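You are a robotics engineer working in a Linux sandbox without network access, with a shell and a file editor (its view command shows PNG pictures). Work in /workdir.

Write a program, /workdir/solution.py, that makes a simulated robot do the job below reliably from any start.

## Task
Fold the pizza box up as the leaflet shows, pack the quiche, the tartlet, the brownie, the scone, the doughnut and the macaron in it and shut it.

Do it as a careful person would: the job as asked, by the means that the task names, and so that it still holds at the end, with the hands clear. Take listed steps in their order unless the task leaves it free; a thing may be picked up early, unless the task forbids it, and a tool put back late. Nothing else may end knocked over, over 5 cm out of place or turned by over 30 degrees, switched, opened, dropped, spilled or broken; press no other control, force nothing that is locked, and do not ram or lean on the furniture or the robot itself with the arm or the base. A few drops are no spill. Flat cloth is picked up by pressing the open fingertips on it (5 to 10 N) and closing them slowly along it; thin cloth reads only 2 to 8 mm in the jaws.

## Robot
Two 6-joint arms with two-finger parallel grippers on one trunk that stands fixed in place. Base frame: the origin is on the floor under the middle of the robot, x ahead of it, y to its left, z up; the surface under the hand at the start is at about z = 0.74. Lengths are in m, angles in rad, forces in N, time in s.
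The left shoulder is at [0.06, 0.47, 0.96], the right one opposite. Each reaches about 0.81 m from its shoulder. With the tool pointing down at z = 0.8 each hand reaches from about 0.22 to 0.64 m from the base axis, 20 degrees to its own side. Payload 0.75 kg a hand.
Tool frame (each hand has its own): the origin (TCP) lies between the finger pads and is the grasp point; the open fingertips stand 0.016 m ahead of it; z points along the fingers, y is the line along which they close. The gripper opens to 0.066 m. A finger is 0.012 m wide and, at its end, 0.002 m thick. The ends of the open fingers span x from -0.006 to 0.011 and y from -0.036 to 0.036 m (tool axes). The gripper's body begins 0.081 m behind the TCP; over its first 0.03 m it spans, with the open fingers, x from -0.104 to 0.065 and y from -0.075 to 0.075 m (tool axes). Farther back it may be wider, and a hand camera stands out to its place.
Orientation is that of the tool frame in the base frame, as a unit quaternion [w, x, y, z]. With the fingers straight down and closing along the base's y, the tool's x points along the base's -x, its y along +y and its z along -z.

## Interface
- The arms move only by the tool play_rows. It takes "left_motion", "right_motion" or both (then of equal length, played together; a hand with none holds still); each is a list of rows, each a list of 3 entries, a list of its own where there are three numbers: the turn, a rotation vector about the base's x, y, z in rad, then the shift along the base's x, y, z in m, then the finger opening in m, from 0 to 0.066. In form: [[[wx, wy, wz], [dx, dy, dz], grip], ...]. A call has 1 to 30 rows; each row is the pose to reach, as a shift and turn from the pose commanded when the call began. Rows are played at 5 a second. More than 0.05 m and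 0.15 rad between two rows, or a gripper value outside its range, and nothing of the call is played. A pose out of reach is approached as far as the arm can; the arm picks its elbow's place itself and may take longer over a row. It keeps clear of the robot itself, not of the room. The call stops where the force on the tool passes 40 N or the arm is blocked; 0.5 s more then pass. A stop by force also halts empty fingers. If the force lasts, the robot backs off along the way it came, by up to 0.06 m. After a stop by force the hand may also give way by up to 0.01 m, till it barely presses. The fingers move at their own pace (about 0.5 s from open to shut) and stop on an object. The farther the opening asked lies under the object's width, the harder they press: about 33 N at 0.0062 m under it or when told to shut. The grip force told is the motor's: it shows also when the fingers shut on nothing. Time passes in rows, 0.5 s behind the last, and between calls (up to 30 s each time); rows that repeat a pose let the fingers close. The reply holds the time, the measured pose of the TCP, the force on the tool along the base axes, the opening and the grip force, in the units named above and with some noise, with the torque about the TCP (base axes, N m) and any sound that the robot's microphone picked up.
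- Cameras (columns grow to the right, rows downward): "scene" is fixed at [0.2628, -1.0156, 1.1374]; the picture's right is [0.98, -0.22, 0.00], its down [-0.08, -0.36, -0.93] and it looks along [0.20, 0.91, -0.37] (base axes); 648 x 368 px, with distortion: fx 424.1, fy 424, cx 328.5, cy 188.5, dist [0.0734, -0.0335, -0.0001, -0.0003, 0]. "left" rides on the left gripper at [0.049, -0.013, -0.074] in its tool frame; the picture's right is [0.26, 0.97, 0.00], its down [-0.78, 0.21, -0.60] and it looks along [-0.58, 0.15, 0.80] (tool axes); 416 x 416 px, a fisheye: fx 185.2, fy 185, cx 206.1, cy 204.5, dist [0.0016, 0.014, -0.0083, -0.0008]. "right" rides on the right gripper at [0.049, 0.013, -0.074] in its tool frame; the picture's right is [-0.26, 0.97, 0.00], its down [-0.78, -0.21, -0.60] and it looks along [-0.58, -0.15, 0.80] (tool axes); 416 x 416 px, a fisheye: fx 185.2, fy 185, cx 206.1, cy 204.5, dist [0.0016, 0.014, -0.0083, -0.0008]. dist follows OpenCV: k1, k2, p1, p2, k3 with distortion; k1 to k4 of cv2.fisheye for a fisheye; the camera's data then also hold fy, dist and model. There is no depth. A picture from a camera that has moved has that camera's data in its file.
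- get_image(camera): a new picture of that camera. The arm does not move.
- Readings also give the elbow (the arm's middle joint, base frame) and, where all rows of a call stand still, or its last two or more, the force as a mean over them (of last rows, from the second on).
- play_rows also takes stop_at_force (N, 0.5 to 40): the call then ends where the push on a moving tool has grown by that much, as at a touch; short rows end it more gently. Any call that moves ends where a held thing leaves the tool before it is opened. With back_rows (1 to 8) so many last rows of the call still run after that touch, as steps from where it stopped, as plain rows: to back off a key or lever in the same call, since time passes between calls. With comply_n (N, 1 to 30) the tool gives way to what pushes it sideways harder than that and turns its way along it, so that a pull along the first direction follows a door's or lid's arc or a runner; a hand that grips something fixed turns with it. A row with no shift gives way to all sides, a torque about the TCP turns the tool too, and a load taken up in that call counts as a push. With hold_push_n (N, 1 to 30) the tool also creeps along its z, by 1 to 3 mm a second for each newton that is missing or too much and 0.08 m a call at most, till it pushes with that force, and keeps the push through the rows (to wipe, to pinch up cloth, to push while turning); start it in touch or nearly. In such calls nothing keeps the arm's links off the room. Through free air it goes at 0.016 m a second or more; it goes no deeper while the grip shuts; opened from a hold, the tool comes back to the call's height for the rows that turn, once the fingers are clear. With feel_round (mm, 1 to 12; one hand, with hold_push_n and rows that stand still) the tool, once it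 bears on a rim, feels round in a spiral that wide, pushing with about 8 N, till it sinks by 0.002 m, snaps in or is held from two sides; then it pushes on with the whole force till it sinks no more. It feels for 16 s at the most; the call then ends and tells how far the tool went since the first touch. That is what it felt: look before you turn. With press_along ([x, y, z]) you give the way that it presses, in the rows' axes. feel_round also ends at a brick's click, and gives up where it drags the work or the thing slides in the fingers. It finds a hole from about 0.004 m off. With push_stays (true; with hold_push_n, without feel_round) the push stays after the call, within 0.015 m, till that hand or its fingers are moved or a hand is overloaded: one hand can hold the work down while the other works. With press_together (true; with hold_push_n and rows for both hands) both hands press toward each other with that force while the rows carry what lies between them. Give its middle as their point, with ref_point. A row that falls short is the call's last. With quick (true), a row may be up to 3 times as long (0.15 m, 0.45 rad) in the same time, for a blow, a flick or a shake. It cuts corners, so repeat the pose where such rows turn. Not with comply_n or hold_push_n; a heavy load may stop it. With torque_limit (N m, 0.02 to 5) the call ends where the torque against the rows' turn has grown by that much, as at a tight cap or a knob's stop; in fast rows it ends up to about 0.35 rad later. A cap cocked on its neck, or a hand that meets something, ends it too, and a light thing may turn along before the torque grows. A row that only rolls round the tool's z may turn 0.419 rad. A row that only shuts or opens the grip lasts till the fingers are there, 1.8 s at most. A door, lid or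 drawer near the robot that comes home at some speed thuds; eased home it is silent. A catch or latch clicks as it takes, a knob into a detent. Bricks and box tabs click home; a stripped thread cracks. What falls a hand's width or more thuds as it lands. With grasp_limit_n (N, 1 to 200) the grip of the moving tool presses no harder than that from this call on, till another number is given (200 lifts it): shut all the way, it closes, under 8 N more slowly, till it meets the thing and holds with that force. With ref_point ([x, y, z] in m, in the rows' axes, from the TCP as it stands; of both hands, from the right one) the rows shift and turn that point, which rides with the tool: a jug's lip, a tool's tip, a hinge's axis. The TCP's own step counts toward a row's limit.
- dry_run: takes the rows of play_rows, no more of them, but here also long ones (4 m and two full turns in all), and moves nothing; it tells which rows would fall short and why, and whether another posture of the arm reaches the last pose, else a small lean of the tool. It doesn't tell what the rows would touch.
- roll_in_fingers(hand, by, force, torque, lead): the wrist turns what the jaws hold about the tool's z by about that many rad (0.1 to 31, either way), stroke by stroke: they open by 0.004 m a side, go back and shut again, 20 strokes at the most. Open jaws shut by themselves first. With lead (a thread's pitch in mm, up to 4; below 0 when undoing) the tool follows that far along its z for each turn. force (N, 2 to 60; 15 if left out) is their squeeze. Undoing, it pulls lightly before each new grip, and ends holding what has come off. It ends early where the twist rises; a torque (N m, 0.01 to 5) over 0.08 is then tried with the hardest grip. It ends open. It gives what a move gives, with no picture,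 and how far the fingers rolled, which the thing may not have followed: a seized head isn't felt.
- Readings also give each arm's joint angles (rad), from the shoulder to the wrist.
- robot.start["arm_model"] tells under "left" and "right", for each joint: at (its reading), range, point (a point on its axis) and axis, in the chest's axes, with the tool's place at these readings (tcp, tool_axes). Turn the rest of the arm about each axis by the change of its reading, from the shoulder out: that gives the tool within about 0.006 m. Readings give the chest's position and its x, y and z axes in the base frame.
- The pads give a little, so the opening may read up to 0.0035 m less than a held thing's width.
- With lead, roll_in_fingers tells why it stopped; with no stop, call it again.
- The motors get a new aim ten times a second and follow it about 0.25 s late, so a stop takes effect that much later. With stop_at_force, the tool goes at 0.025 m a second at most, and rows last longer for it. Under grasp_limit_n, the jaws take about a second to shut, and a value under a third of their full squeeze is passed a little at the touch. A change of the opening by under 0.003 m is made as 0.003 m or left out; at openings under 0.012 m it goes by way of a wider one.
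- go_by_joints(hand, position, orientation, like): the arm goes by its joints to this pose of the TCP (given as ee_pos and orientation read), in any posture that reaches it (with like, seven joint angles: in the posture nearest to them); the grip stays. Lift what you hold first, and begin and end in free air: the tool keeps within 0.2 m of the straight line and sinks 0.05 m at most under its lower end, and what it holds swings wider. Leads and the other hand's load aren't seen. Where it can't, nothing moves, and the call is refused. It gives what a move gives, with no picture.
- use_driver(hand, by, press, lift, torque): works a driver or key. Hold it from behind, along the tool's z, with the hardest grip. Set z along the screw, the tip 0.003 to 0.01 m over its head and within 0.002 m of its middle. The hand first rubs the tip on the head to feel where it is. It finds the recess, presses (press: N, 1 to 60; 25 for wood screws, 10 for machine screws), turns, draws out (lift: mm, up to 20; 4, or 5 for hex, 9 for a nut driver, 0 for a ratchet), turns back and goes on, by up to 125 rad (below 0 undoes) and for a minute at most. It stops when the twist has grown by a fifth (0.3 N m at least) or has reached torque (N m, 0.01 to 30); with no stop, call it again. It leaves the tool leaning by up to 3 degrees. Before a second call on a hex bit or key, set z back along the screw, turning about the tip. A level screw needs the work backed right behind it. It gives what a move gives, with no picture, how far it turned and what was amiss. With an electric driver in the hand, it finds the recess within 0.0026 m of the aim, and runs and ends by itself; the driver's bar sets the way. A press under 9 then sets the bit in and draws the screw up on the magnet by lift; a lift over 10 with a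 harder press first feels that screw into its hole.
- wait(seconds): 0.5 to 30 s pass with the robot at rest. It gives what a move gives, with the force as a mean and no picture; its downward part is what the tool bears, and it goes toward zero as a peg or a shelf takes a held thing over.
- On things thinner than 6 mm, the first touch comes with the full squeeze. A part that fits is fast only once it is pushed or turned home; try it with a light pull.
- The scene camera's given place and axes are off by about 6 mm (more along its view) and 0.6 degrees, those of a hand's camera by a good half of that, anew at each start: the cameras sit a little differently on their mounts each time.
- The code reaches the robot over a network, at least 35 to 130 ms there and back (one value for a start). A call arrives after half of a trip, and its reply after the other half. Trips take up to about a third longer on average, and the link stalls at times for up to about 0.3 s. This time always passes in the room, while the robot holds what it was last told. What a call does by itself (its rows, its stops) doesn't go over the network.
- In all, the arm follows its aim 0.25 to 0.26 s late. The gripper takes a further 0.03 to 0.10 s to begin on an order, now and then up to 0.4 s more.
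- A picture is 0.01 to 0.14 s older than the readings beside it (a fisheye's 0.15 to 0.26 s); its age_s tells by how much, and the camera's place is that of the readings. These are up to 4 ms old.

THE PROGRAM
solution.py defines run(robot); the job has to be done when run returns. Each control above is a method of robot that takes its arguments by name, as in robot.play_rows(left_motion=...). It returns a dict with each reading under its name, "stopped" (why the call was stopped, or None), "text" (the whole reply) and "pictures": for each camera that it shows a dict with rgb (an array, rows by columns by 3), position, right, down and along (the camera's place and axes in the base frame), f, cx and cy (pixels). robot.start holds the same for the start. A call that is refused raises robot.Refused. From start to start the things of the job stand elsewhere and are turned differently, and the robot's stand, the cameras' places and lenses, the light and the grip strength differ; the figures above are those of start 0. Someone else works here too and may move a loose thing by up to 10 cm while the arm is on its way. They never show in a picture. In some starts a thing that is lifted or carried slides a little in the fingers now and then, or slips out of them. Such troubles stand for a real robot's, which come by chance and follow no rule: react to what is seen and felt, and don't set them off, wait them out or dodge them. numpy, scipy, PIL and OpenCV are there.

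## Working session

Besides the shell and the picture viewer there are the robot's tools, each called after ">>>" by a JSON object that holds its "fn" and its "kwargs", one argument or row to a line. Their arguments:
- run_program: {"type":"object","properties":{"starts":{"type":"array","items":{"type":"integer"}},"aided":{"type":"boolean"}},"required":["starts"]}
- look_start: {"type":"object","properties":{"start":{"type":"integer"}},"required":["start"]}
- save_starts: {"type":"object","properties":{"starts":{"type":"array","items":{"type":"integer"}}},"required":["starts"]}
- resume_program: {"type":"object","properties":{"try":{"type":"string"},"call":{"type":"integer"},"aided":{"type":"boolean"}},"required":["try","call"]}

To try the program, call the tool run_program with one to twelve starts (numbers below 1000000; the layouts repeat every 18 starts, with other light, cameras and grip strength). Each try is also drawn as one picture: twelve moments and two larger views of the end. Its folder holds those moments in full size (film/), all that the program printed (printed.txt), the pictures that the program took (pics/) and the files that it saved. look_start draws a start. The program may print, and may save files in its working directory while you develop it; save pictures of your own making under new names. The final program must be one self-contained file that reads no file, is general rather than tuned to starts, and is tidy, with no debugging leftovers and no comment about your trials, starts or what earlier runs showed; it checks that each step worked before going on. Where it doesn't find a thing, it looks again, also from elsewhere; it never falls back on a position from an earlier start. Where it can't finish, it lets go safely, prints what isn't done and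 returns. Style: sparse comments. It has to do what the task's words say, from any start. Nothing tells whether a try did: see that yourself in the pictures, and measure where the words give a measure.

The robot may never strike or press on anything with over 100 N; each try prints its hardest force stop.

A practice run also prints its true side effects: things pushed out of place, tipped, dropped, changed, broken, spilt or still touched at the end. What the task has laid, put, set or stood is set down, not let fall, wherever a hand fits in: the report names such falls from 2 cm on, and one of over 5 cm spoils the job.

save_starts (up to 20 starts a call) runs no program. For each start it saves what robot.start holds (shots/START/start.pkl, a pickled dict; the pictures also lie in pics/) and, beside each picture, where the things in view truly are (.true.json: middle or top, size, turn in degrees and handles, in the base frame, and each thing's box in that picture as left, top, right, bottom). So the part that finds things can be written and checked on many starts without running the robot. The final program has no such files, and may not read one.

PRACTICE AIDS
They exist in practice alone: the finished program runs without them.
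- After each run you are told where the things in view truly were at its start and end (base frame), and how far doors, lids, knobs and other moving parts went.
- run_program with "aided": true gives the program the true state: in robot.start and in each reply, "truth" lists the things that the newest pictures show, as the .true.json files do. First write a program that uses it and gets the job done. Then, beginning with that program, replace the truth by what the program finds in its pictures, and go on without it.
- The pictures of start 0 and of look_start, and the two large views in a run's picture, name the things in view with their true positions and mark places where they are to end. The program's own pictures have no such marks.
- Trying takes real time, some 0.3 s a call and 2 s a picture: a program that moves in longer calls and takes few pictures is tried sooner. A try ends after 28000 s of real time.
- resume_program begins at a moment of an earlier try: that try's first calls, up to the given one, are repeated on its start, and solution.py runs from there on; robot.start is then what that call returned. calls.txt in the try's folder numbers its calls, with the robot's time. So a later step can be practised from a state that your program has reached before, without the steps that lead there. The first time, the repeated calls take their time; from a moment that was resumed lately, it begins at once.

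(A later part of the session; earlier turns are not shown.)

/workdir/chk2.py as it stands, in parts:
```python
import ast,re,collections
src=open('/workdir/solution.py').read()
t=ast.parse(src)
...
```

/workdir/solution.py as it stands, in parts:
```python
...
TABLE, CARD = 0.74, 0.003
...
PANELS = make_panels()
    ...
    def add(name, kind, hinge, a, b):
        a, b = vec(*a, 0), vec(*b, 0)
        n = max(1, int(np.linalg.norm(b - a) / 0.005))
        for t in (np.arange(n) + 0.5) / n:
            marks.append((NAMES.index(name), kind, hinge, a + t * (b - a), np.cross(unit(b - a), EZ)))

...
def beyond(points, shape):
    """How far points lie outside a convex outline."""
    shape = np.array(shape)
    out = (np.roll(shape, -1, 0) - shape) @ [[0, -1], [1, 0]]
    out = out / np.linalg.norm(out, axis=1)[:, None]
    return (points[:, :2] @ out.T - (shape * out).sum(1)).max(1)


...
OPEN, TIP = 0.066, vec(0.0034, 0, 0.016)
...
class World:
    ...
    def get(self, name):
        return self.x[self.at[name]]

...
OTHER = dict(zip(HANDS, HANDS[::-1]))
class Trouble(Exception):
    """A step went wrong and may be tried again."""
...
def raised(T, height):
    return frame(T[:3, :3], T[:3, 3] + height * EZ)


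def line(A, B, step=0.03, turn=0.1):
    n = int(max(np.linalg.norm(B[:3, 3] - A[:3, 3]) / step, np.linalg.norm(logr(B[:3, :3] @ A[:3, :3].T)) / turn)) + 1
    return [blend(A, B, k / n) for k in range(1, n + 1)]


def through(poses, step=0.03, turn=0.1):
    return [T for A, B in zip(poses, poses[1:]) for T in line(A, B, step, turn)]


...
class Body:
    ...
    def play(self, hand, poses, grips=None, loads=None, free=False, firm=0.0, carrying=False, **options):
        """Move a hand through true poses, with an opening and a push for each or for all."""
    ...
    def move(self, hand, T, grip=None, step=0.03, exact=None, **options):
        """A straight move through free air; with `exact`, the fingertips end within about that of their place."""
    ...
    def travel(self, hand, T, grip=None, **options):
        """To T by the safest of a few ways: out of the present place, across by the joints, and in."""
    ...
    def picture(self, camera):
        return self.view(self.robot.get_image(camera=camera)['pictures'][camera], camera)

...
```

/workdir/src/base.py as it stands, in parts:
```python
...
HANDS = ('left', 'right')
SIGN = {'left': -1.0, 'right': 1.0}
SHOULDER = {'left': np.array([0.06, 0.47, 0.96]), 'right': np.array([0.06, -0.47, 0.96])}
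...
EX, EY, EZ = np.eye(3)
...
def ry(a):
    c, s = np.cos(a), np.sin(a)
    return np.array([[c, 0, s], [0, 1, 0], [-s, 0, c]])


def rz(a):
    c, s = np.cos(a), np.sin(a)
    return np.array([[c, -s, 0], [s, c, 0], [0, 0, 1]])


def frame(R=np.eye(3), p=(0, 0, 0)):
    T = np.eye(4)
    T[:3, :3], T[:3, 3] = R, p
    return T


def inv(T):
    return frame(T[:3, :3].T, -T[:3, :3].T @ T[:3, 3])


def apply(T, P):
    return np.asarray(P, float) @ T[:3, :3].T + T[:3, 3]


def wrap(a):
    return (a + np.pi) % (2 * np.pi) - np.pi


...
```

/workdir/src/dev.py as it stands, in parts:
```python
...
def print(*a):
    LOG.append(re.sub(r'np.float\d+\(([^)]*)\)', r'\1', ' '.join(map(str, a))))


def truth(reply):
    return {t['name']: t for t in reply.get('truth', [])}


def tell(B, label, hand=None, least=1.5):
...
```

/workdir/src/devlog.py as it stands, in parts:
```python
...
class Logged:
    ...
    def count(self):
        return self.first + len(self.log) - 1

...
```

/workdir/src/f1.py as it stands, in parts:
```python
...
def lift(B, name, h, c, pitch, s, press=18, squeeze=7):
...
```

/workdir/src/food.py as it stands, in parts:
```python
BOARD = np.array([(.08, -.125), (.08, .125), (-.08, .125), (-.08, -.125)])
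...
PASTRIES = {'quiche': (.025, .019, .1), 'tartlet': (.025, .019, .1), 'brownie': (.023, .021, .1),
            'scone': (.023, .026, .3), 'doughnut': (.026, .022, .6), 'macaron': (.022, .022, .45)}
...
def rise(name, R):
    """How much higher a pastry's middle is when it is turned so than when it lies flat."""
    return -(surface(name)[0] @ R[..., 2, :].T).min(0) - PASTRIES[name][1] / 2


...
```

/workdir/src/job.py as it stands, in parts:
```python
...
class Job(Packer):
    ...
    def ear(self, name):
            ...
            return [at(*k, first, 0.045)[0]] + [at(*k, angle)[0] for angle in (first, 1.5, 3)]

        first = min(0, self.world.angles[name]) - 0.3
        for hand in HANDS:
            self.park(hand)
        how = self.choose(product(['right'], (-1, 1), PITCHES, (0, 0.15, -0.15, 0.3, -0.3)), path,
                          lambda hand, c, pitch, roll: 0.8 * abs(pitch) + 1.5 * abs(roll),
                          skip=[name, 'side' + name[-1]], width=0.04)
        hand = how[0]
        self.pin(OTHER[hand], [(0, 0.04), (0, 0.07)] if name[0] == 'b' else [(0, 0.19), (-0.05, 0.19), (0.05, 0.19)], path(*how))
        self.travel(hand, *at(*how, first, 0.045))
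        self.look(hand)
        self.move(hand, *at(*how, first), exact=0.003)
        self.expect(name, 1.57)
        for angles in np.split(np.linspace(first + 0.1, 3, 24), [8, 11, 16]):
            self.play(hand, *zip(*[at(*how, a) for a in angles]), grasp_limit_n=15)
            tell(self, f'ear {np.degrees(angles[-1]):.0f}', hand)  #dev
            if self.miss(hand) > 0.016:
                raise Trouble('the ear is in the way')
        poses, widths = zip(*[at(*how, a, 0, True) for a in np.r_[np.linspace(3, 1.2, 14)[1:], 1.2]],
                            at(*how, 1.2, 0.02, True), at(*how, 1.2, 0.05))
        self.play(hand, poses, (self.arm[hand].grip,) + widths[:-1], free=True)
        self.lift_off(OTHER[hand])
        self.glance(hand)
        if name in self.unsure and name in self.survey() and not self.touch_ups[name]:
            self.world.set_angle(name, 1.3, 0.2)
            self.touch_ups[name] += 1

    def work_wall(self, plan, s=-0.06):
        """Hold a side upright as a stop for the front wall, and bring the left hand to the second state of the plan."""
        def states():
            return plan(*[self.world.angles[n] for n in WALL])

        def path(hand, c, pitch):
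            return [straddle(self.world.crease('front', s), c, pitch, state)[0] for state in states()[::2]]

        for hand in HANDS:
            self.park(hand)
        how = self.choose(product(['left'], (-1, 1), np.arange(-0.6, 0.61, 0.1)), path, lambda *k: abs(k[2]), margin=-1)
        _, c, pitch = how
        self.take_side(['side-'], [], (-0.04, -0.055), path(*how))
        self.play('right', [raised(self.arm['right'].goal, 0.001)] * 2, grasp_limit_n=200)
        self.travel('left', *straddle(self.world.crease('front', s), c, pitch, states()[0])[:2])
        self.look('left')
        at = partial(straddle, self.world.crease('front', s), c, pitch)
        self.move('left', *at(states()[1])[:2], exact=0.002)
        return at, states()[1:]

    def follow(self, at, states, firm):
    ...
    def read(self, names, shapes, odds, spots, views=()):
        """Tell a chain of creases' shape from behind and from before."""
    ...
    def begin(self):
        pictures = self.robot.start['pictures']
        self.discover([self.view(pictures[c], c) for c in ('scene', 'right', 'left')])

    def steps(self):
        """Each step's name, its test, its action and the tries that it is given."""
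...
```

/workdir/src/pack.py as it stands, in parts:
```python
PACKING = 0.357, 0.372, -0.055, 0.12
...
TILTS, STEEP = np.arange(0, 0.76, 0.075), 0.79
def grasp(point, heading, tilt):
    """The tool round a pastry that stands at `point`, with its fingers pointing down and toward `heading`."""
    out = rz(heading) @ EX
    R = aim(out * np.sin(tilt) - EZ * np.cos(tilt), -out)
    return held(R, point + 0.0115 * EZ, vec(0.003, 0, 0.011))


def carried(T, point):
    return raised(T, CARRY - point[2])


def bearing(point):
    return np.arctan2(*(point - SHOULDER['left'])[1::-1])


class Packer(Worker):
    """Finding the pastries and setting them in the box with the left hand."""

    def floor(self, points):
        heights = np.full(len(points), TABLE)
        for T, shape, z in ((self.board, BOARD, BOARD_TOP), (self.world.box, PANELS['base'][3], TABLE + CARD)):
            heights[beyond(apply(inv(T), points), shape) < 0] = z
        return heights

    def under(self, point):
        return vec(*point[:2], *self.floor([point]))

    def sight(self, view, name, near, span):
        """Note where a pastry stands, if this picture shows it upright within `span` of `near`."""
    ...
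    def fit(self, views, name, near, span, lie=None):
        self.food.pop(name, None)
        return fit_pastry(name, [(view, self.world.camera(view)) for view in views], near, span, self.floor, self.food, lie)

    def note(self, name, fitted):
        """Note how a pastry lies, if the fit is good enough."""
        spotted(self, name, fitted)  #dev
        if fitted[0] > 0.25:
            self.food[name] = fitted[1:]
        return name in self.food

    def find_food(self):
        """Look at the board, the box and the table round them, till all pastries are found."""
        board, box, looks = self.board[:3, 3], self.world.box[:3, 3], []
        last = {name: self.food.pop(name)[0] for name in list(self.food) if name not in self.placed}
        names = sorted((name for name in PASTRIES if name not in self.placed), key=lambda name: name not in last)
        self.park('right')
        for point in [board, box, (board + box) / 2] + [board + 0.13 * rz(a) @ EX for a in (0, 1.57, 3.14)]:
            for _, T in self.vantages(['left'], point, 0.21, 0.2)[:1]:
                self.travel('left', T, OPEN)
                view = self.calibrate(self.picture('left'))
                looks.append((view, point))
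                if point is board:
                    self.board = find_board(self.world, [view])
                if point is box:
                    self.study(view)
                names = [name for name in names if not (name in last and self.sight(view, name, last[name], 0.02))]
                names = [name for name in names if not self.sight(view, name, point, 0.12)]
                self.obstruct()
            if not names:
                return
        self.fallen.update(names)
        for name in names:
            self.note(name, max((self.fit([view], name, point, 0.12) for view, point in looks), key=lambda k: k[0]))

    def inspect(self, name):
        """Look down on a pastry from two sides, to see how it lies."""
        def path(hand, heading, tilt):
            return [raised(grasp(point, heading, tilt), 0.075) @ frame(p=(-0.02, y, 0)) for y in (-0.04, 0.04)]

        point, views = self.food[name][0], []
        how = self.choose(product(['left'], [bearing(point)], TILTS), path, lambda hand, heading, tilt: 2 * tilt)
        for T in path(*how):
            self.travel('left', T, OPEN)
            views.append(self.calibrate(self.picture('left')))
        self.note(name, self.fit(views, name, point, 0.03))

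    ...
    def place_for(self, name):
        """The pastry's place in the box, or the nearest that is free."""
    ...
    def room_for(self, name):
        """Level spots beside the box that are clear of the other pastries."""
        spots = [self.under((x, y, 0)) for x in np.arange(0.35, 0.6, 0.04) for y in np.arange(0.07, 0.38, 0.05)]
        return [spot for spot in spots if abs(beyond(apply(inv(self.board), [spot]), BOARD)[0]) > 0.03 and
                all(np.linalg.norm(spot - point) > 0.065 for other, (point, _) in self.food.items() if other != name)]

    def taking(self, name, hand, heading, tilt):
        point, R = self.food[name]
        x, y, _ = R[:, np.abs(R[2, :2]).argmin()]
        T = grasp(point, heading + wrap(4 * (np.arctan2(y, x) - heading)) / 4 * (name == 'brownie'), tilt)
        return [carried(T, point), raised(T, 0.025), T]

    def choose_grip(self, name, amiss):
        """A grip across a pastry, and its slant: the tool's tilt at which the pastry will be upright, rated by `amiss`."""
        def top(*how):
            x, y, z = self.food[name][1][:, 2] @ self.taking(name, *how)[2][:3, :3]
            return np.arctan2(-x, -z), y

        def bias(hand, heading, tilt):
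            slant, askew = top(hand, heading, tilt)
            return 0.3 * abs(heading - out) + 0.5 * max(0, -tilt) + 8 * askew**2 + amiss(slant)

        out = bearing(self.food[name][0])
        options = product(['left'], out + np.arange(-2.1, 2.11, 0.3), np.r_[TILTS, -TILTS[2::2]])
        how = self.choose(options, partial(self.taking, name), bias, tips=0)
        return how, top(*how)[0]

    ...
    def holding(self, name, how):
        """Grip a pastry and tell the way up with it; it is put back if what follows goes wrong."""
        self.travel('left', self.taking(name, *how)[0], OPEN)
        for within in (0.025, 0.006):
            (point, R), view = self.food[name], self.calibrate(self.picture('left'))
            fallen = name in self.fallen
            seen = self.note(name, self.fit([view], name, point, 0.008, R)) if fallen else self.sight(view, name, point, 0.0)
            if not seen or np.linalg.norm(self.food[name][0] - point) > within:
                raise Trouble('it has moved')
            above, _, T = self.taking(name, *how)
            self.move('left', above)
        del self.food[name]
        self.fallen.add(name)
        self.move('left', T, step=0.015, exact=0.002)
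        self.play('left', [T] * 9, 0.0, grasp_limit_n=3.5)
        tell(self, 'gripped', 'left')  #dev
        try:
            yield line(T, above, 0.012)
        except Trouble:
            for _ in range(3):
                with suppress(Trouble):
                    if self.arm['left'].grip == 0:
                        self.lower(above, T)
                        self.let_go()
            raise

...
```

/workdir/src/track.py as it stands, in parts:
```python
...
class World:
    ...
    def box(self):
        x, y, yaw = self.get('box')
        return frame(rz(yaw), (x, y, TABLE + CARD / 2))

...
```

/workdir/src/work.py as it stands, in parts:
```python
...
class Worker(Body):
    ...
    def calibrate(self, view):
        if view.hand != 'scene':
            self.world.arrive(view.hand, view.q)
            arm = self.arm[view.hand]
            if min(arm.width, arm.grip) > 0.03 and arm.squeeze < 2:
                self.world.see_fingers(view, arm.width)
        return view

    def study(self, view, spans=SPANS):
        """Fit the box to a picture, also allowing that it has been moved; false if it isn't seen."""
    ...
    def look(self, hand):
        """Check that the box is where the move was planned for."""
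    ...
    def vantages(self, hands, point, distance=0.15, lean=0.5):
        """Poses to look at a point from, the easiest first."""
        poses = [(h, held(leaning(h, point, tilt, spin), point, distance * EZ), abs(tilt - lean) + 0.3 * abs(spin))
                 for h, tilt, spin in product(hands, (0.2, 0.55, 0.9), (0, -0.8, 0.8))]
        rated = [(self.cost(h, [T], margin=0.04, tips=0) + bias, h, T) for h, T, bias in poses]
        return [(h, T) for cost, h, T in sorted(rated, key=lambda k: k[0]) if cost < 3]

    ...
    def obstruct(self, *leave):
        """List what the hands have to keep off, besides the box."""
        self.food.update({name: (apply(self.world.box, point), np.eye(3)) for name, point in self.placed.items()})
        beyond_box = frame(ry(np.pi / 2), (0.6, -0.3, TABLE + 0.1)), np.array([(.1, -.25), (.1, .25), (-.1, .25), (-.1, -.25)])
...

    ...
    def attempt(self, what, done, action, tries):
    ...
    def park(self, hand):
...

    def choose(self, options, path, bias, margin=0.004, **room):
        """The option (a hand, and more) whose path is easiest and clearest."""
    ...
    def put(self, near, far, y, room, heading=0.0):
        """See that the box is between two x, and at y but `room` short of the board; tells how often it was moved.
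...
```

```bash
cd /workdir && cp src/pack.py src/pack_v10.py && cp src/job.py src/job_v10.py && cp src/work.py src/work_v10.py && python3 - <<'EOF'
import sys; sys.path.insert(0,'/workdir'); from ed import sub
import re
p='/workdir/src/pack.py'
s=open(p).read()
def rep(a,b,n=1):
    global s
    assert s.count(a)>=1 and (n is None or s.count(a)==n), (a,s.count(a))
    s=s.replace(a,b)
rep('''def bearing(point):
    return np.arctan2(*(point - SHOULDER['left'])[1::-1])''','''def bearing(hand, point):
    return np.arctan2(*(point - SHOULDER[hand])[1::-1])''')
rep('''"""Finding the pastries and setting them in the box with the left hand."""''','''"""Finding the pastries and setting them in the box, with the left hand where it can."""''')
rep('''(board + box) / 2] + [board + 0.13 * rz(a) @ EX for a in (0, 1.57, 3.14)]:''','''(board + box) / 2] + [board + 0.13 * rz(a) @ EX for a in (0, 1.57, 3.14)] + [box + 0.14 * EX]:''')
rep('''        def path(hand, heading, tilt):
            return [raised(grasp(point, heading, tilt), 0.075) @ frame(p=(-0.02, y, 0)) for y in (-0.04, 0.04)]

        point, views = self.food[name][0], []
        how = self.choose(product(['left'], [bearing(point)], TILTS), path, lambda hand, heading, tilt: 2 * tilt)
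        for T in path(*how):
            self.travel('left', T, OPEN)
            views.append(self.calibrate(self.picture('left')))
''','''        def path(hand, tilt):
            return [raised(grasp(point, bearing(hand, point), tilt), 0.075) @ frame(p=(-0.02, y, 0)) for y in (-0.04, 0.04)]

        point, views = self.food[name][0], []
        hand = 'right' if point[1] < -0.06 else 'left'
        self.park(OTHER[hand])
        for T in path(*self.choose(product([hand], TILTS), path, lambda hand, tilt: 2 * tilt)):
            self.travel(hand, T, OPEN)
            views.append(self.calibrate(self.picture(hand)))
''')
rep('''        """Level spots beside the box that are clear of the other pastries."""
        spots = [self.under((x, y, 0)) for x in np.arange(0.35, 0.6, 0.04) for y in np.arange(0.07, 0.38, 0.05)]
        return [spot for spot in spots if abs(beyond(apply(inv(self.board), [spot]), BOARD)[0]) > 0.03 and
''','''        """Level spots that are clear of the other pastries."""
        spots = [self.under((x, y, 0)) for x in np.arange(0.35, 0.6, 0.04) for y in np.arange(-0.13, 0.38, 0.05)]
        rims = (self.board, BOARD), (self.world.box, PANELS['base'][3])
        return [spot for spot in spots if all(abs(beyond(apply(inv(T), [spot]), shape)[0]) > 0.03 for T, shape in rims) and
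''')
rep('''    def choose_grip(self, name, amiss):''','''    def choose_grip(self, name, hands, amiss):''')
rep('''            return 0.3 * abs(heading - out) + 0.5 * max(0, -tilt) + 8 * askew**2 + amiss(slant)

        out = bearing(self.food[name][0])
        options = product(['left'], out + np.arange(-2.1, 2.11, 0.3), np.r_[TILTS, -TILTS[2::2]])
''','''            return 0.3 * abs(heading - out[hand]) + 0.5 * max(0, -tilt) + 8 * askew**2 + amiss(hand, slant) + (hand == 'right')

        out = {hand: bearing(hand, self.food[name][0]) for hand in hands}
        options = [(hand, out[hand] + turn, tilt)
                   for hand, turn, tilt in product(hands, np.arange(-2.1, 2.11, 0.3), np.r_[TILTS, -TILTS[2::2]])]
''')
a=s.index("        self.travel('left', self.taking(name, *how)[0], OPEN)")
head,tail=s[:a],s[a:]
tail='''        hand = how[0]
        self.travel(hand, self.taking(name, *how)[0], OPEN)
        for within in (0.025, 0.006):
            (point, R), view = self.food[name], self.calibrate(self.picture(hand))
            fallen = name in self.fallen
            seen = self.note(name, self.fit([view], name, point, 0.008, R)) if fallen else self.sight(view, name, point, 0.0)
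            if not seen or np.linalg.norm(self.food[name][0] - point) > within:
                raise Trouble('it has moved')
            above, _, T = self.taking(name, *how)
            self.move(hand, above)
        del self.food[name]
        self.fallen.add(name)
        self.move(hand, T, step=0.015, exact=0.002)
        self.play(hand, [T] * 9, 0.0, grasp_limit_n=3.5)
        tell(self, 'gripped', hand)  #dev
        try:
            yield line(T, above, 0.012)
        except Trouble:
            for _ in range(3):
                with suppress(Trouble):
                    if self.arm[hand].grip == 0:
                        self.lower(hand, above, T)
                        self.let_go(hand, name)
            raise

    def pack(self, name):
        def place():
            return apply(self.world.box, (*self.place_for(name), CARD / 2))

        def setting(hand, spin, tilt):
            T = grasp(place(), self.world.get('box')[2] + SIGN[hand] * (np.pi / 2 - spin), tilt)
            return [carried(T, place()), raised(T, 0.025), raised(T, 0.001)]

        self.put(*PACKING)
        hands = HANDS if self.food[name][0][1] < 0.04 else ['left']
        for hand in hands:
            self.park(OTHER[hand])
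        self.obstruct(name)
        if self.food[name][1][2, 2] < 0.7:
            return self.right(name, hands)
        to = {hand: self.choose(product([hand], (0, 0.15, 0.3), TILTS), setting, lambda hand, spin, tilt: spin + 0.3 * tilt,
                                width=2 * PASTRIES[name][0] + 0.009, tips=0) for hand in hands}
        how, slant = self.choose_grip(name, hands, lambda hand, slant: 8 * (slant - to[hand][2])**2)
        hand = how[0]
        with self.holding(name, how) as lift:
            self.carry(hand, lift + line(lift[-1], setting(*to[hand])[0], 0.025))
            self.look(hand)
            above, _, T = setting(*to[hand])
            self.lower(hand, above, raised(T, max(0, rise(name, ry(slant - to[hand][2])))))
            self.let_go(hand, name)
        self.fallen.remove(name)
        view = self.picture(hand)
        self.study(view)
        self.sight(view, name, place(), 0.03) or self.note(name, self.fit([view], name, place(), 0.008, np.eye(3)))

    def right(self, name, hands):
        """Turn a pastry that has fallen over back, on a free spot and by a quarter turn at a time."""
        def at(hand, spot, heading, tilt, lean, up=0.0):
            return raised(grasp(spot, heading, tilt), rise(name, ry(lean)) + up + 0.001)

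        def path(*where):
            swing = [at(*where, k * STEEP, 0) for k in (1, -1) if over]
            return [raised(self.taking(name, *how)[0], 0.015), at(*where, tilt, lean, 0.075), at(*where, tilt, lean)] + swing

        over = self.food[name][1][2, 2] < -0.65
        how, slant = self.choose_grip(name, hands, lambda hand, slant: 2 * max(0, abs(wrap(slant - np.pi * over)) - STEEP))
        hand, arm, tilt = how[0], self.arm[how[0]], np.clip(wrap(slant - np.pi * over), -STEEP, STEEP)
        lean = slant - tilt
        options = [(hand, spot, bearing(hand, spot) + turn)
                   for spot, turn in product(self.room_for(name), (-2.1, -1.55, -1, -0.5, 0, 0.5, 1, 1.55, 2.1))]
        where = self.choose(options, path, lambda hand, spot, heading: 3 * abs(spot[0] - 0.43) + 0.5 * (spot[1] < 0.05),
                            width=0.058, tips=1)
        start, above, T, *_ = path(*where)
        with self.holding(name, how) as lift:
            self.carry(hand, lift + line(start, above, 0.025))
            self.lower(hand, above, T)
        for lean, upright in ((np.pi, np.pi / 2), (np.pi / 2, 0)) if over else ():
            self.play(hand, [arm.goal] * 3, self.girth(hand, name) + 0.006)
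            self.play(hand, [at(*where, t, lean) for t in np.linspace(tilt, STEEP, 16)], free=True)
            self.move(hand, at(*where, STEEP, lean, -0.001), exact=0.002)
            self.play(hand, [arm.goal] * 7, 0.0, grasp_limit_n=3.5)
            tilt = -STEEP
            self.carry(hand, [at(*where, t, np.pi / 2, 0.007) for t in (STEEP, *np.linspace(STEEP, tilt, 17))])
            self.move(hand, at(*where, tilt, upright), step=0.006, exact=0.002)
        self.let_go(hand, name)
        self.food[name] = where[1], np.eye(3)

    def carry(self, hand, poses):
        if self.arm[hand].width > 0.03:
            self.play(hand, poses, free=True, carrying=True)
        if self.arm[hand].width <= 0.03:
            raise Trouble('it has slipped from the fingers')

    def lower(self, hand, above, T):
        here = self.arm[hand].goal
        self.carry(hand, through([here, raised(here, above[2, 3] - here[2, 3]), above], 0.02))
        self.carry(hand, line(above, T, 0.012) + [T])
        tell(self, 'set', hand)  #dev

    def girth(self, hand, name):
        """How wide a held pastry will be once it is no longer squeezed."""
        return max(self.arm[hand].width, 2 * PASTRIES[name][0])

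    def let_go(self, hand, name):
        T = self.arm[hand].goal
        self.play(hand, [T] * 4 + line(T, raised(T, 0.09), 0.015), self.girth(hand, name) + 0.008, free=True)
'''
open(p,'w').write(head+tail)
EOF
grep -n "^SIGN\|^HANDS" src/base.py; grep -n "def rise" -A6 src/food.py; ./fin.py; python3 chk2.py; awk 'length>130' solution.py; cp sol_144.py solution.py
```

```text
15:HANDS = ('left', 'right')
16:SIGN = {'left': -1.0, 'right': 1.0}
93:def rise(name, R):
94-    """How much higher a pastry's middle is when it is turned so than when it lies flat."""
95-    return -(surface(name)[0] @ R[..., 2, :].T).min(0) - PASTRIES[name][1] / 2
96-
97-
98-def likeness(view, C, name, others):
99-    """How much each pixel looks like each part of a pastry, from -1 to 1; 0 where that can't be told."""
2401 lines
unused arg taking hand 1843
unused arg path hand 1443
unused arg at hand 1924
unused arg at hand 2016
unused arg path hand 2052
unused arg path hand 2110
unused arg path hand 2161
unused arg at hand 2230
unused arg at hand 2257
unused arg path hand 2287
unused arg odds flap 2358
[]
```

```bash
cd /workdir && cat > src/x16.py <<'EOF'


def lies(B, name):
    B.picture('left')
    t = truth(B.robot.log[-1][2]).get(name)
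    return t and (np.round(np.array(t['centre']) * 1e3), 'tilt', t['tilt'], 'box', np.round(apply(inv(B.world.box), np.array(t['centre'])) * 1e3))


class Dropper(Job):
    def pack(self, name):
        self.now = name
        self.righting = self.food[name][1][2, 2] < 0.7
        super().pack(name)
        if self.righting:
            print('RIGHTED', name, lies(self, name))

    def carry(self, hand, poses):
        arm = self.arm[hand]
        far = np.linalg.norm(poses[-1][:2, 3] - poses[0][:2, 3]) > 0.12
        if far and hand == 'left' and not self.righting and self.now in self.todo and arm.width > 0.03:
            name, self.now = self.now, None
            spot = self.todo.pop(name)
            goal = apply(self.world.box, (*spot, 0))
            T = carried(grasp(goal, bearing(hand, goal), 0.7), goal)
            super().carry(hand, poses + line(poses[-1], raised(T, 0.006), 0.01))
            self.play('left', [arm.goal] * 5, 0.066, free=True)
            self.play('left', [arm.goal] * 8, 0.0)
            print('DROP', name, spot, lies(self, name))
            raise Trouble('it has slipped from the fingers')
        super().carry(hand, poses)


def job(robot):
    B = begin(robot, Dropper)
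    rng = np.random.default_rng()
    names = list(PASTRIES)
    B.todo = {names[rng.integers(0, 2)]: (rng.uniform(0.06, 0.09), rng.uniform(-0.07, -0.02)),
              names[rng.integers(2, 6)]: (rng.uniform(0.06, 0.085), rng.uniform(-0.05, 0.03))}
    for what, done, action, tries in B.steps():
        if what.startswith('packing'):
            print('RESULT', what, B.attempt(what, done, action, 8))
    B.park('right')
    B.travel('left', B.vantages(['left'], B.world.box[:3, 3], 0.21, 0.2)[0][1], OPEN)
    B.picture('left')
    for name in PASTRIES:
        t = truth(B.robot.log[-1][2]).get(name)
        print('END', name, t and (np.round(apply(inv(B.world.box), np.array(t['centre'])) * 1e3), t['tilt']))
EOF
./mk.py x16 127_start110@601 127_start115@604 127_start117@638 127_start120@691; cat fl.sh
```

```text
/workdir/runs/127_start110 601 ['clock']
/workdir/runs/127_start115 604 ['clock']
/workdir/runs/127_start117 638 ['clock']
/workdir/runs/127_start120 691 ['clock']
#!/bin/bash
grep -v "look l\|look r\|== \| set:\|gripped" /workdir/runs/$1*/log.txt | awk '!/ see / || /FIT/ || ($4<0.8 && $4>0.5)' | grep -v "chose.*cost 0\.[0-9]* " | sed 's/array//g; s/[][]//g' | cut -c1-${W:-120}
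```

>>> {"fn": "resume_program", "kwargs": {
  "try": "127_start110",
  "call": 601,
  "aided": true
}}

```text
start 110: the program ran to its end; ended at 1337 s after 296 calls; force stops 1, the hardest at 42 N; side effects: bake brownie was dropped, not set down; brownie was let fall 8 cm into its place; picture: runs/146_start110/film.png
truly, at the start (base frame, m): pizza box middle [0.435, -0.269, 0.741], turned 176.0 degrees; quiche middle [0.49, 0.216, 0.759], turned -126.0 degrees; pizza box inside top [0.434, -0.27, 0.743], turned 176.0 degrees; tartlet middle [0.442, 0.15, 0.759], turned -126.0 degrees; brownie middle [0.557, 0.168, 0.76], turned -126.0 degrees; scone middle [0.509, 0.101, 0.763], turned -126.0 degrees; doughnut middle [0.623, 0.119, 0.761], turned -126.0 degrees; macaron middle [0.575, 0.053, 0.761], turned -126.0 degrees; pizza box right front ear middle [0.322, -0.133, 0.741], turned to -0.0 degrees (shut 90.0, open 0.0); pizza box front wall middle [0.443, -0.142, 0.741], turned to -0.0 degrees (shut 90.0, open 0.0); pizza box wall top middle [0.445, -0.114, 0.741], turned to -0.0 degrees (shut 90.0, open 0.0); pizza box right side middle [0.313, -0.26, 0.741], turned to 0.0 degrees (shut 90.0, open 0.0); pizza box inner wall middle [0.447, -0.086, 0.741], turned to 0.0 degrees (shut 90.0, open 0.0); pastry board middle [0.533, 0.134, 0.745], turned -126.0 degrees; pizza box left front ear middle [0.564, -0.15, 0.741], turned to -0.0 degrees (shut 90.0, open 0.0); pizza box right back ear middle [0.305, -0.386, 0.741], turned to 0.0 degrees (shut 90.0, open 0.0)
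truly, at the end (base frame, m): pizza box middle [0.369, -0.049, 0.741], turned -179.0 degrees; quiche middle [0.398, -0.1, 0.752], turned -134.0 degrees; pizza box inside top [0.369, -0.051, 0.743], turned -179.0 degrees; tartlet middle [0.337, -0.117, 0.752], turned 60.0 degrees; brownie middle [0.402, -0.044, 0.753], turned -90.0 degrees; scone middle [0.33, -0.052, 0.756], turned -160.0 degrees; doughnut middle [0.401, -0.007, 0.765], turned 173.0 degrees; macaron middle [0.326, 0.0, 0.754], turned -177.0 degrees; pizza box wall top middle [0.367, 0.049, 0.792], turned to 80.2 degrees (shut 90.0, open 0.0); pizza box right front ear middle [0.299, 0.048, 0.767], turned to 89.8 degrees (shut 90.0, open 0.0); pizza box inner wall middle [0.367, 0.046, 0.768], turned to 98.8 degrees (shut 90.0, open 0.0); pizza box front wall middle [0.367, 0.053, 0.767], turned to 89.5 degrees (shut 90.0, open 0.0); pizza box right side middle [0.272, -0.051, 0.767], turned to 88.7 degrees (shut 90.0, open 0.0); pizza box right lid wing middle [0.282, -0.297, 0.787], turned to 91.7 degrees (shut 90.0, open 0.0); pizza box lid flap middle [0.375, -0.399, 0.802], turned to 55.4 degrees (shut 90.0, open 0.0); pizza box lid middle [0.373, -0.295, 0.767], turned to -1.0 degrees (shut 90.0, open 0.0)
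truly, parts that move: pizza box right front ear turns from 90 (shut) to 0 (open) degrees: -0 at the start, -9.3 to 172 on the way, 89.8 at the end; pizza box front wall turns from 90 (shut) to 0 (open) degrees: -0 at the start, -0.1 to 91 on the way, 89.5 at the end; pizza box wall top turns from 90 (shut) to 0 (open) degrees: -0 at the start, -0.3 to 98.4 on the way, 80.2 at the end; pizza box right side turns from 90 (shut) to 0 (open) degrees: 0 at the start, 0 to 139.1 on the way, 88.7 at the end; pizza box inner wall turns from 90 (shut) to 0 (open) degrees: 0 at the start, 0 to 109.2 on the way, 98.8 at the end; pizza box left front ear turns from 90 (shut) to 0 (open) degrees: -0 at the start, -10 to 172 on the way, 89.6 at the end; pizza box right back ear turns from 90 (shut) to 0 (open) degrees: 0 at the start, -9.3 to 172 on the way, 87.4 at the end; pizza box left side turns from 90 (shut) to 0 (open) degrees: 0 at the start, 0 to 139.4 on the way, 89.5 at the end
897 calls, cpu 86
END brownie (array([28.,  6., 12.]), 0)
END scone (array([-44.,  -2.,  15.]), 0)
END doughnut (array([27., 43., 24.]), 46)
END macaron (array([-48.,  50.,  13.]), 0)
```

>>> {"fn": "resume_program", "kwargs": {
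  "try": "127_start115",
  "call": 604,
  "aided": true
}}

```text
start 115: the program ran to its end; ended at 1255 s after 220 calls; force stops 0; side effects: bake quiche was dropped, not set down; quiche was let fall 8 cm into its place; picture: runs/147_start115/film.png
truly, at the start (base frame, m): pizza box middle [0.384, -0.092, 0.741], turned -148.0 degrees; quiche middle [0.606, 0.345, 0.759], turned 154.0 degrees; pizza box inside top [0.385, -0.094, 0.743], turned -148.0 degrees; tartlet middle [0.532, 0.381, 0.759], turned 154.0 degrees; brownie middle [0.569, 0.272, 0.76], turned 154.0 degrees; scone middle [0.496, 0.308, 0.763], turned 154.0 degrees; doughnut middle [0.533, 0.198, 0.761], turned 154.0 degrees; macaron middle [0.459, 0.234, 0.761], turned 154.0 degrees; pizza box front wall middle [0.318, 0.016, 0.741], turned to -0.0 degrees (shut 90.0, open 0.0); pizza box wall top middle [0.303, 0.04, 0.741], turned to -0.0 degrees (shut 90.0, open 0.0); pizza box right front ear middle [0.214, -0.047, 0.741], turned to -0.0 degrees (shut 90.0, open 0.0); pizza box inner wall middle [0.288, 0.064, 0.741], turned to 0.0 degrees (shut 90.0, open 0.0); pizza box right side middle [0.28, -0.156, 0.741], turned to 0.0 degrees (shut 90.0, open 0.0); pizza box left front ear middle [0.421, 0.08, 0.741], turned to -0.0 degrees (shut 90.0, open 0.0); pizza box left side middle [0.488, -0.029, 0.741], turned to 0.0 degrees (shut 90.0, open 0.0); pastry board middle [0.533, 0.29, 0.745], turned 154.0 degrees
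truly, at the end (base frame, m): pizza box middle [0.387, -0.061, 0.741], turned -179.0 degrees; quiche middle [0.42, -0.126, 0.752], turned 102.0 degrees; pizza box inside top [0.387, -0.062, 0.743], turned -179.0 degrees; tartlet middle [0.348, -0.126, 0.752], turned 108.0 degrees; brownie middle [0.418, -0.07, 0.753], turned 90.0 degrees; scone middle [0.347, -0.067, 0.756], turned 118.0 degrees; doughnut middle [0.421, -0.012, 0.754], turned -135.0 degrees; macaron middle [0.349, -0.02, 0.754], turned 100.0 degrees; pizza box wall top middle [0.385, 0.038, 0.792], turned to 89.6 degrees (shut 90.0, open 0.0); pizza box right front ear middle [0.318, 0.037, 0.767], turned to 89.6 degrees (shut 90.0, open 0.0); pizza box inner wall middle [0.385, 0.034, 0.767], turned to 89.6 degrees (shut 90.0, open 0.0); pizza box front wall middle [0.385, 0.041, 0.767], turned to 89.4 degrees (shut 90.0, open 0.0); pizza box right side middle [0.29, -0.062, 0.767], turned to 89.2 degrees (shut 90.0, open 0.0); pizza box right lid wing middle [0.299, -0.307, 0.791], turned to 92.0 degrees (shut 90.0, open 0.0); pizza box left front ear middle [0.453, 0.039, 0.767], turned to 89.6 degrees (shut 90.0, open 0.0); pizza box lid flap middle [0.392, -0.407, 0.809], turned to 60.3 degrees (shut 90.0, open 0.0)
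truly, parts that move: pizza box front wall turns from 90 (shut) to 0 (open) degrees: -0 at the start, -0.1 to 91.3 on the way, 89.4 at the end; pizza box wall top turns from 90 (shut) to 0 (open) degrees: -0 at the start, -0.3 to 97.1 on the way, 89.6 at the end; pizza box right front ear turns from 90 (shut) to 0 (open) degrees: -0 at the start, -5.4 to 172 on the way, 89.6 at the end; pizza box inner wall turns from 90 (shut) to 0 (open) degrees: 0 at the start, 0 to 109 on the way, 89.6 at the end; pizza box right side turns from 90 (shut) to 0 (open) degrees: 0 at the start, 0 to 137.2 on the way, 89.2 at the end; pizza box left front ear turns from 90 (shut) to 0 (open) degrees: -0 at the start, -5.8 to 172 on the way, 89.6 at the end; pizza box left side turns from 90 (shut) to 0 (open) degrees: 0 at the start, 0 to 137.4 on the way, 89.2 at the end; pizza box back wall turns from 90 (shut) to 0 (open) degrees: -0 at the start, -1.6 to 14.9 on the way, 12.9 at the end
824 calls, cpu 54
END brownie (array([ 40., -10.,  12.]), 0)
END scone (array([-31.,  -7.,  15.]), 0)
END doughnut (array([43., 48., 13.]), 0)
END macaron (array([-29.,  40.,  13.]), 0)
```

>>> {"fn": "resume_program", "kwargs": {
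  "try": "127_start117",
  "call": 638,
  "aided": true
}}

```text
start 117: the program ran to its end; ended at 2393 s after 865 calls; force stops 0; side effects: none; picture: runs/148_start117/film.png
truly, at the start (base frame, m): pizza box middle [0.45, -0.125, 0.741], turned -176.0 degrees; quiche middle [0.624, 0.323, 0.759], turned 153.0 degrees; pizza box inside top [0.45, -0.126, 0.743], turned -176.0 degrees; tartlet middle [0.551, 0.361, 0.759], turned 153.0 degrees; brownie middle [0.586, 0.25, 0.76], turned 153.0 degrees; scone middle [0.513, 0.288, 0.763], turned 153.0 degrees; doughnut middle [0.548, 0.177, 0.761], turned 153.0 degrees; macaron middle [0.476, 0.215, 0.761], turned 153.0 degrees; pizza box right front ear middle [0.319, -0.006, 0.741], turned to -0.0 degrees (shut 90.0, open 0.0); pizza box right side middle [0.328, -0.133, 0.741], turned to 0.0 degrees (shut 90.0, open 0.0); pizza box front wall middle [0.44, 0.002, 0.741], turned to -0.0 degrees (shut 90.0, open 0.0); pizza box wall top middle [0.438, 0.03, 0.741], turned to -0.0 degrees (shut 90.0, open 0.0); pizza box inner wall middle [0.436, 0.058, 0.741], turned to 0.0 degrees (shut 90.0, open 0.0); pizza box right back ear middle [0.338, -0.259, 0.741], turned to 0.0 degrees (shut 90.0, open 0.0); pizza box back wall middle [0.459, -0.251, 0.741], turned to -0.0 degrees (shut 90.0, open 0.0); pizza box left front ear middle [0.562, 0.011, 0.741], turned to -0.0 degrees (shut 90.0, open 0.0)
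truly, at the end (base frame, m): pizza box middle [0.341, -0.506, 0.741], turned 10.0 degrees; quiche middle [0.269, -0.437, 0.768], turned -63.0 degrees; pizza box inside top [0.341, -0.504, 0.743], turned 10.0 degrees; tartlet middle [0.545, 0.357, 0.759], turned 152.0 degrees; brownie middle [0.586, 0.25, 0.76], turned 153.0 degrees; scone middle [0.513, 0.288, 0.763], turned 153.0 degrees; doughnut middle [0.548, 0.177, 0.761], turned 153.0 degrees; macaron middle [0.476, 0.215, 0.761], turned 153.0 degrees; pizza box lid flap middle [0.279, -0.165, 0.812], turned to 58.9 degrees (shut 90.0, open 0.0); pizza box lid middle [0.297, -0.265, 0.772], turned to -0.2 degrees (shut 90.0, open 0.0); pizza box left lid wing middle [0.206, -0.282, 0.792], turned to 88.3 degrees (shut 90.0, open 0.0); pizza box right lid wing middle [0.387, -0.249, 0.792], turned to 91.7 degrees (shut 90.0, open 0.0); pizza box left back ear middle [0.254, -0.415, 0.767], turned to 75.3 degrees (shut 90.0, open 0.0); pizza box back wall middle [0.319, -0.382, 0.747], turned to 12.1 degrees (shut 90.0, open 0.0); pizza box right back ear middle [0.391, -0.396, 0.767], turned to 88.5 degrees (shut 90.0, open 0.0); pizza box left side middle [0.246, -0.523, 0.767], turned to 89.1 degrees (shut 90.0, open 0.0)
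truly, parts that move: pizza box right front ear turns from 90 (shut) to 0 (open) degrees: -0 at the start, -8.2 to 172 on the way, 89.6 at the end; pizza box right side turns from 90 (shut) to 0 (open) degrees: 0 at the start, 0 to 138.5 on the way, 89.1 at the end; pizza box front wall turns from 90 (shut) to 0 (open) degrees: -0 at the start, -0 to 91.2 on the way, 89.4 at the end; pizza box wall top turns from 90 (shut) to 0 (open) degrees: -0 at the start, -0.2 to 98.5 on the way, 89.3 at the end; pizza box inner wall turns from 90 (shut) to 0 (open) degrees: 0 at the start, 0 to 109.8 on the way, 89.9 at the end; pizza box right back ear turns from 90 (shut) to 0 (open) degrees: 0 at the start, -8.1 to 172 on the way, 88.5 at the end; pizza box back wall turns from 90 (shut) to 0 (open) degrees: -0 at the start, -2.9 to 15.7 on the way, 12.1 at the end; pizza box left front ear turns from 90 (shut) to 0 (open) degrees: -0 at the start, -6.8 to 172 on the way, 89.6 at the end
1503 calls, cpu 405
END brownie (array([387., 409.,  19.]), 0)
END scone (array([323., 461.,  22.]), 0)
END doughnut (array([335., 346.,  20.]), 0)
END macaron (array([272., 397.,  20.]), 0)
```

>>> {"fn": "resume_program", "kwargs": {
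  "try": "127_start120",
  "call": 691,
  "aided": true
}}

```text
start 120: the program ran to its end; ended at 1478 s after 229 calls; force stops 0; side effects: bake quiche was dropped, not set down; quiche was let fall 5 cm into its place; picture: runs/149_start120/film.png
truly, at the start (base frame, m): pizza box middle [0.498, -0.194, 0.741], turned -168.0 degrees; quiche middle [0.39, 0.165, 0.759], turned -34.0 degrees; pizza box inside top [0.499, -0.196, 0.743], turned -168.0 degrees; tartlet middle [0.458, 0.12, 0.759], turned -34.0 degrees; brownie middle [0.435, 0.233, 0.76], turned -34.0 degrees; scone middle [0.504, 0.188, 0.763], turned -34.0 degrees; doughnut middle [0.481, 0.302, 0.761], turned -34.0 degrees; macaron middle [0.549, 0.256, 0.761], turned -34.0 degrees; pastry board middle [0.47, 0.211, 0.745], turned -34.0 degrees; pizza box right front ear middle [0.354, -0.093, 0.741], turned to -0.0 degrees (shut 90.0, open 0.0); pizza box right side middle [0.379, -0.218, 0.741], turned to 0.0 degrees (shut 90.0, open 0.0); pizza box wall top middle [0.467, -0.042, 0.741], turned to -0.0 degrees (shut 90.0, open 0.0); pizza box front wall middle [0.473, -0.07, 0.741], turned to -0.0 degrees (shut 90.0, open 0.0); pizza box inner wall middle [0.462, -0.015, 0.741], turned to 0.0 degrees (shut 90.0, open 0.0); pizza box right back ear middle [0.405, -0.342, 0.741], turned to 0.0 degrees (shut 90.0, open 0.0); pizza box left front ear middle [0.592, -0.045, 0.741], turned to -0.0 degrees (shut 90.0, open 0.0)
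truly, at the end (base frame, m): pizza box middle [0.368, -0.06, 0.741], turned 177.0 degrees; quiche middle [0.404, -0.124, 0.752], turned -1.0 degrees; pizza box inside top [0.368, -0.062, 0.743], turned 177.0 degrees; tartlet middle [0.331, -0.121, 0.752], turned -51.0 degrees; brownie middle [0.408, -0.067, 0.753], turned 178.0 degrees; scone middle [0.333, -0.063, 0.756], turned 60.0 degrees; doughnut middle [0.409, -0.015, 0.754], turned -69.0 degrees; macaron middle [0.333, -0.012, 0.754], turned -102.0 degrees; pizza box wall top middle [0.373, 0.038, 0.792], turned to 89.1 degrees (shut 90.0, open 0.0); pizza box right front ear middle [0.305, 0.041, 0.767], turned to 89.6 degrees (shut 90.0, open 0.0); pizza box inner wall middle [0.373, 0.034, 0.767], turned to 90.1 degrees (shut 90.0, open 0.0); pizza box front wall middle [0.373, 0.041, 0.767], turned to 89.4 degrees (shut 90.0, open 0.0); pizza box right side middle [0.272, -0.056, 0.767], turned to 89.2 degrees (shut 90.0, open 0.0); pizza box right lid wing middle [0.267, -0.299, 0.797], turned to 94.3 degrees (shut 90.0, open 0.0); pizza box lid flap middle [0.353, -0.404, 0.82], turned to 56.2 degrees (shut 90.0, open 0.0); pizza box lid middle [0.357, -0.304, 0.777], turned to 1.5 degrees (shut 90.0, open 0.0)
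truly, parts that move: pizza box right front ear turns from 90 (shut) to 0 (open) degrees: -0 at the start, -6.2 to 172 on the way, 89.6 at the end; pizza box right side turns from 90 (shut) to 0 (open) degrees: 0 at the start, 0 to 137.6 on the way, 89.2 at the end; pizza box wall top turns from 90 (shut) to 0 (open) degrees: -0 at the start, -0.3 to 93.6 on the way, 89.1 at the end; pizza box front wall turns from 90 (shut) to 0 (open) degrees: -0 at the start, -0.5 to 91 on the way, 89.4 at the end; pizza box inner wall turns from 90 (shut) to 0 (open) degrees: 0 at the start, 0 to 109.6 on the way, 90.1 at the end; pizza box right back ear turns from 90 (shut) to 0 (open) degrees: 0 at the start, -6.1 to 172 on the way, 89 at the end; pizza box left front ear turns from 90 (shut) to 0 (open) degrees: -0 at the start, -9.1 to 172 on the way, 89.6 at the end; pizza box back wall turns from 90 (shut) to 0 (open) degrees: -0 at the start, -2.3 to 13.2 on the way, 12.9 at the end
920 calls, cpu 46
END brownie (array([38., -2., 12.]), 0)
END scone (array([-37.,  -2.,  15.]), 0)
END doughnut (array([36., 50., 13.]), 0)
END macaron (array([-40.,  49.,  13.]), 0)
```

```bash
cd /workdir; head -60 runs/148_start117/log.txt | sed 's/array//g; s/[][]//g' | cut -c1-150
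```

```text
641 see quiche 0.99 (618,330,750) e(-6,7) z759 tilt0
641 see tartlet 0.91 (546,367,750) e(-5,6) z759 tilt0
641 see brownie 0.97 (582,258,750) e(-4,8) z760 tilt0
641 see scone 1.00 (510,295,750) e(-3,7) z763 tilt0
641 see doughnut 1.00 (543,186,750) e(-5,9) z761 tilt0
641 see macaron 1.00 (471,223,750) e(-5,8) z761 tilt0
641 == packing the quiche: fe+=90 be-=89 w+=93 w-=92 back=14 flap=58 box(365,-58,741,-2,t0)
  chose left 0.15 0.75 cost 1.07 strain 0.69
  chose left -0.85 0.75 cost 0.19 strain 0.00
644 see quiche 0.99 (615,335,750) e(5,16) z759 tilt0
646 see quiche 1.00 (592,323,750) e(-2,9) z759 tilt0
packing the quiche: it has moved
649 look l 0.82/236 e(-0,8,0): s+=89 s-=89 fe-=90 front=89 top=89 inner=90
649 == packing the quiche:
  chose left 0.15 0.75 cost 1.05 strain 0.67
  chose left -0.87 0.68 cost 0.23 strain 0.00
652 see quiche 0.99 (587,325,750) e(-7,11) z759 tilt0
654 see quiche 0.99 (588,323,750) e(-6,9) z759 tilt0
657 gripped: l(-3,0,-4) w49 g6 F(1,-0,-0)
DROP quiche (0.08184517215286231, -0.02552171501815889) (( 436., -130.,  768.), 'tilt', 90, 'box', ( 74., -78.,  27.))
packing the quiche: it has slipped from the fingers
666 look l 0.79/239 e(-0,7,0):
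669 see tartlet 0.91 (547,368,750) e(-4,7) z759 tilt0
669 see brownie 0.97 (584,258,750) e(-2,8) z760 tilt0
669 see scone 1.00 (511,296,750) e(-2,8) z763 tilt0
669 see doughnut 1.00 (547,186,750) e(-1,9) z761 tilt0
669 see macaron 1.00 (473,224,750) e(-3,9) z761 tilt0
669 see quiche 0.00 (352,76,740) e(-84,206) z768 tilt90
672 look l 0.93/306 e(-1,6,0):
672 see quiche 0.00 (462,-160,743) e(26,-30) z768 tilt90
675 see quiche 0.00 (263,-88,743) e(-173,42) z768 tilt90
678 see quiche 0.00 (510,85,740) e(74,215) z768 tilt90
681 see quiche 0.01 (475,237,750) e(39,367) z768 tilt90
684 see quiche 0.00 (261,76,740) e(-175,206) z768 tilt90
687 see quiche 0.05 (443,-133,743) e(7,-3) z768 tilt90
687 see quiche 0.80 (461,-154,742) e(25,-24) z768 tilt90 FIT z752 tilt173 to-51
  chose right 0.08 cost 0.15 strain 0.00
696 see quiche 0.73 (437,-123,758) e(1,7) z768 tilt90 FIT z768 tilt97 to-4
696 == packing the quiche: be+=88
  chose right -0.16 -0.15 cost 3.43 strain 0.16
  chose right  0.43 -0.03  0.74 -0.13 cost 0.77 strain 0.27
701 see quiche 0.72 (437,-125,758) e(1,5) z768 tilt90 FIT z768 tilt97 to-1
703 see quiche 0.73 (439,-126,758) e(3,4) z768 tilt90 FIT z768 tilt97 to-4
707 gripped: be+=96 back=12 box(376,-59,741,-4,t0) r(-1,-1,-1) w52 g2 F(0,1,0)
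710 set: be+=86 box(384,57,741,-12,t0) r(1,1,3) w51 g5 F(-2,-3,2)
RIGHTED quiche ((436., -31., 768.), 'tilt', 90, 'box', (71., 23., 27.))
  chose left 0.6 cost 1.20 strain 0.00
720 see quiche 0.78 (434,-26,758) e(-2,5) z768 tilt90 FIT z767 tilt92 to-8
720 == packing the quiche: be+=77
  chose left -0.32 0.45 cost 3.39 strain 0.41
  chose left 0.43 0.12 0.74 -0.26 cost 0.40 strain 0.40
725 see quiche 0.71 (433,-23,758) e(-3,8) z768 tilt90 FIT z767 tilt92 to-15
727 see quiche 0.72 (433,-23,758) e(-3,8) z768 tilt90 FIT z767 tilt92 to-18
732 gripped: box(388,57,761,-13,t11) l(-4,-18,25) w51 g3 F(-4,-2,16)
packing the quiche: it has slipped from the fingers
736 look l 0.36/264 0.43/292 0.79/206 e(6,2,-0) be+~92 ! be-~79 !: be+=79 back=8 box(389,61,741,-13,t0)
739 see tartlet 0.93 (550,368,750) e(-1,7) z759 tilt0
739 see brownie 0.97 (588,259,750) e(2,9) z760 tilt0
739 see scone 1.00 (514,295,750) e(1,7) z763 tilt0
739 see doughnut 1.00 (550,185,750) e(2,8) z761 tilt0
```

```bash
cd /workdir && W=140 ./fl.sh 146 | head -70
```

```text
  chose left 0.15 0.75 cost 1.12 strain 0.74
RESULT packing the quiche True
DROP tartlet (0.08488083117298206, -0.06898259732454394) (( 427., -125.,  765.), 'tilt', 145, 'box', ( 61., -69.,  24.))
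packing the tartlet: it has slipped from the fingers
656 see tartlet 0.57 (425,-116,755) e(-2,9) z765 tilt145 FIT z764 tilt57 to-35
664 see tartlet 0.19 (435,-127,743) e(8,-2) z765 tilt145 FIT z753 tilt178 to-137
packing the tartlet: it is not found
690 see tartlet 0.56 (440,-139,743) e(13,-14) z765 tilt145 FIT z753 tilt179 to-113
699 see tartlet 0.44 (436,-126,743) e(9,-1) z765 tilt145 FIT z753 tilt179 to-139
  chose right 0.14 0.52 cost 1.54 strain 0.00
  chose right  0.35 -0.03  0.74 2.54 cost 2.92 strain 0.83
704 see tartlet 0.25 (424,-124,743) e(-3,1) z765 tilt145 FIT z753 tilt179 to-142
706 see tartlet 0.28 (427,-125,743) e(0,0) z765 tilt145 FIT z753 tilt179 to-150
  stop right in row 1 (right hand): the force on the tool passed 
packing the tartlet: stopped in row 1 (right hand): the force on the tool passed its limit at 42 N (the readings are from after the stop); t
737 see tartlet 0.84 (444,-88,744) e(14,-8) z762 tilt156 FIT z754 tilt175 to-48
745 see tartlet 0.84 (436,-83,749) e(6,-3) z762 tilt156 FIT z758 tilt162 to-150
  chose right 0.5 0.45 cost 1.15 strain 0.06
  chose right  0.35 -0.03  0.74 2.54 cost 3.03 strain 0.83
750 see tartlet 0.78 (439,-85,749) e(9,-5) z762 tilt156 FIT z758 tilt162 to-152
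752 see tartlet 0.83 (439,-83,749) e(9,-3) z762 tilt156 FIT z758 tilt162 to-157
RIGHTED tartlet ((342., -23., 752.), 'tilt', 0, 'box', (-27.,  32.,  11.))
RESULT packing the tartlet True
DROP brownie (0.06819436025797115, 0.012569325744154605) ((430., -45., 753.), 'tilt', 0, 'box', (60.,  9., 12.))
packing the brownie: it has slipped from the fingers
  chose left 0.68 cost 1.40 strain 0.05
827 see brownie 0.74 (443,-52,747) e(13,-7) z753 tilt0 FIT z757 tilt13 to-62
  chose right 0.83 0.45 cost 2.33 strain 0.00
832 see brownie 0.69 (440,-50,747) e(10,-5) z753 tilt0 FIT z757 tilt13 to-59
834 see brownie 0.65 (437,-51,747) e(7,-6) z753 tilt0 FIT z757 tilt13 to-59
RESULT packing the brownie True
RESULT packing the scone True
RESULT packing the doughnut True
  chose left -0.68 0.45 cost 1.30 strain 0.89
RESULT packing the macaron True
END quiche (( 24., -50.,  11.), 0)
END tartlet ((-37., -67.,  11.), 0)
END brownie ((28.,  6., 12.), 0)
END scone ((-44.,  -2.,  15.), 0)
END doughnut ((27., 43., 24.), 46)
END macaron ((-48.,  50.,  13.), 0)
```

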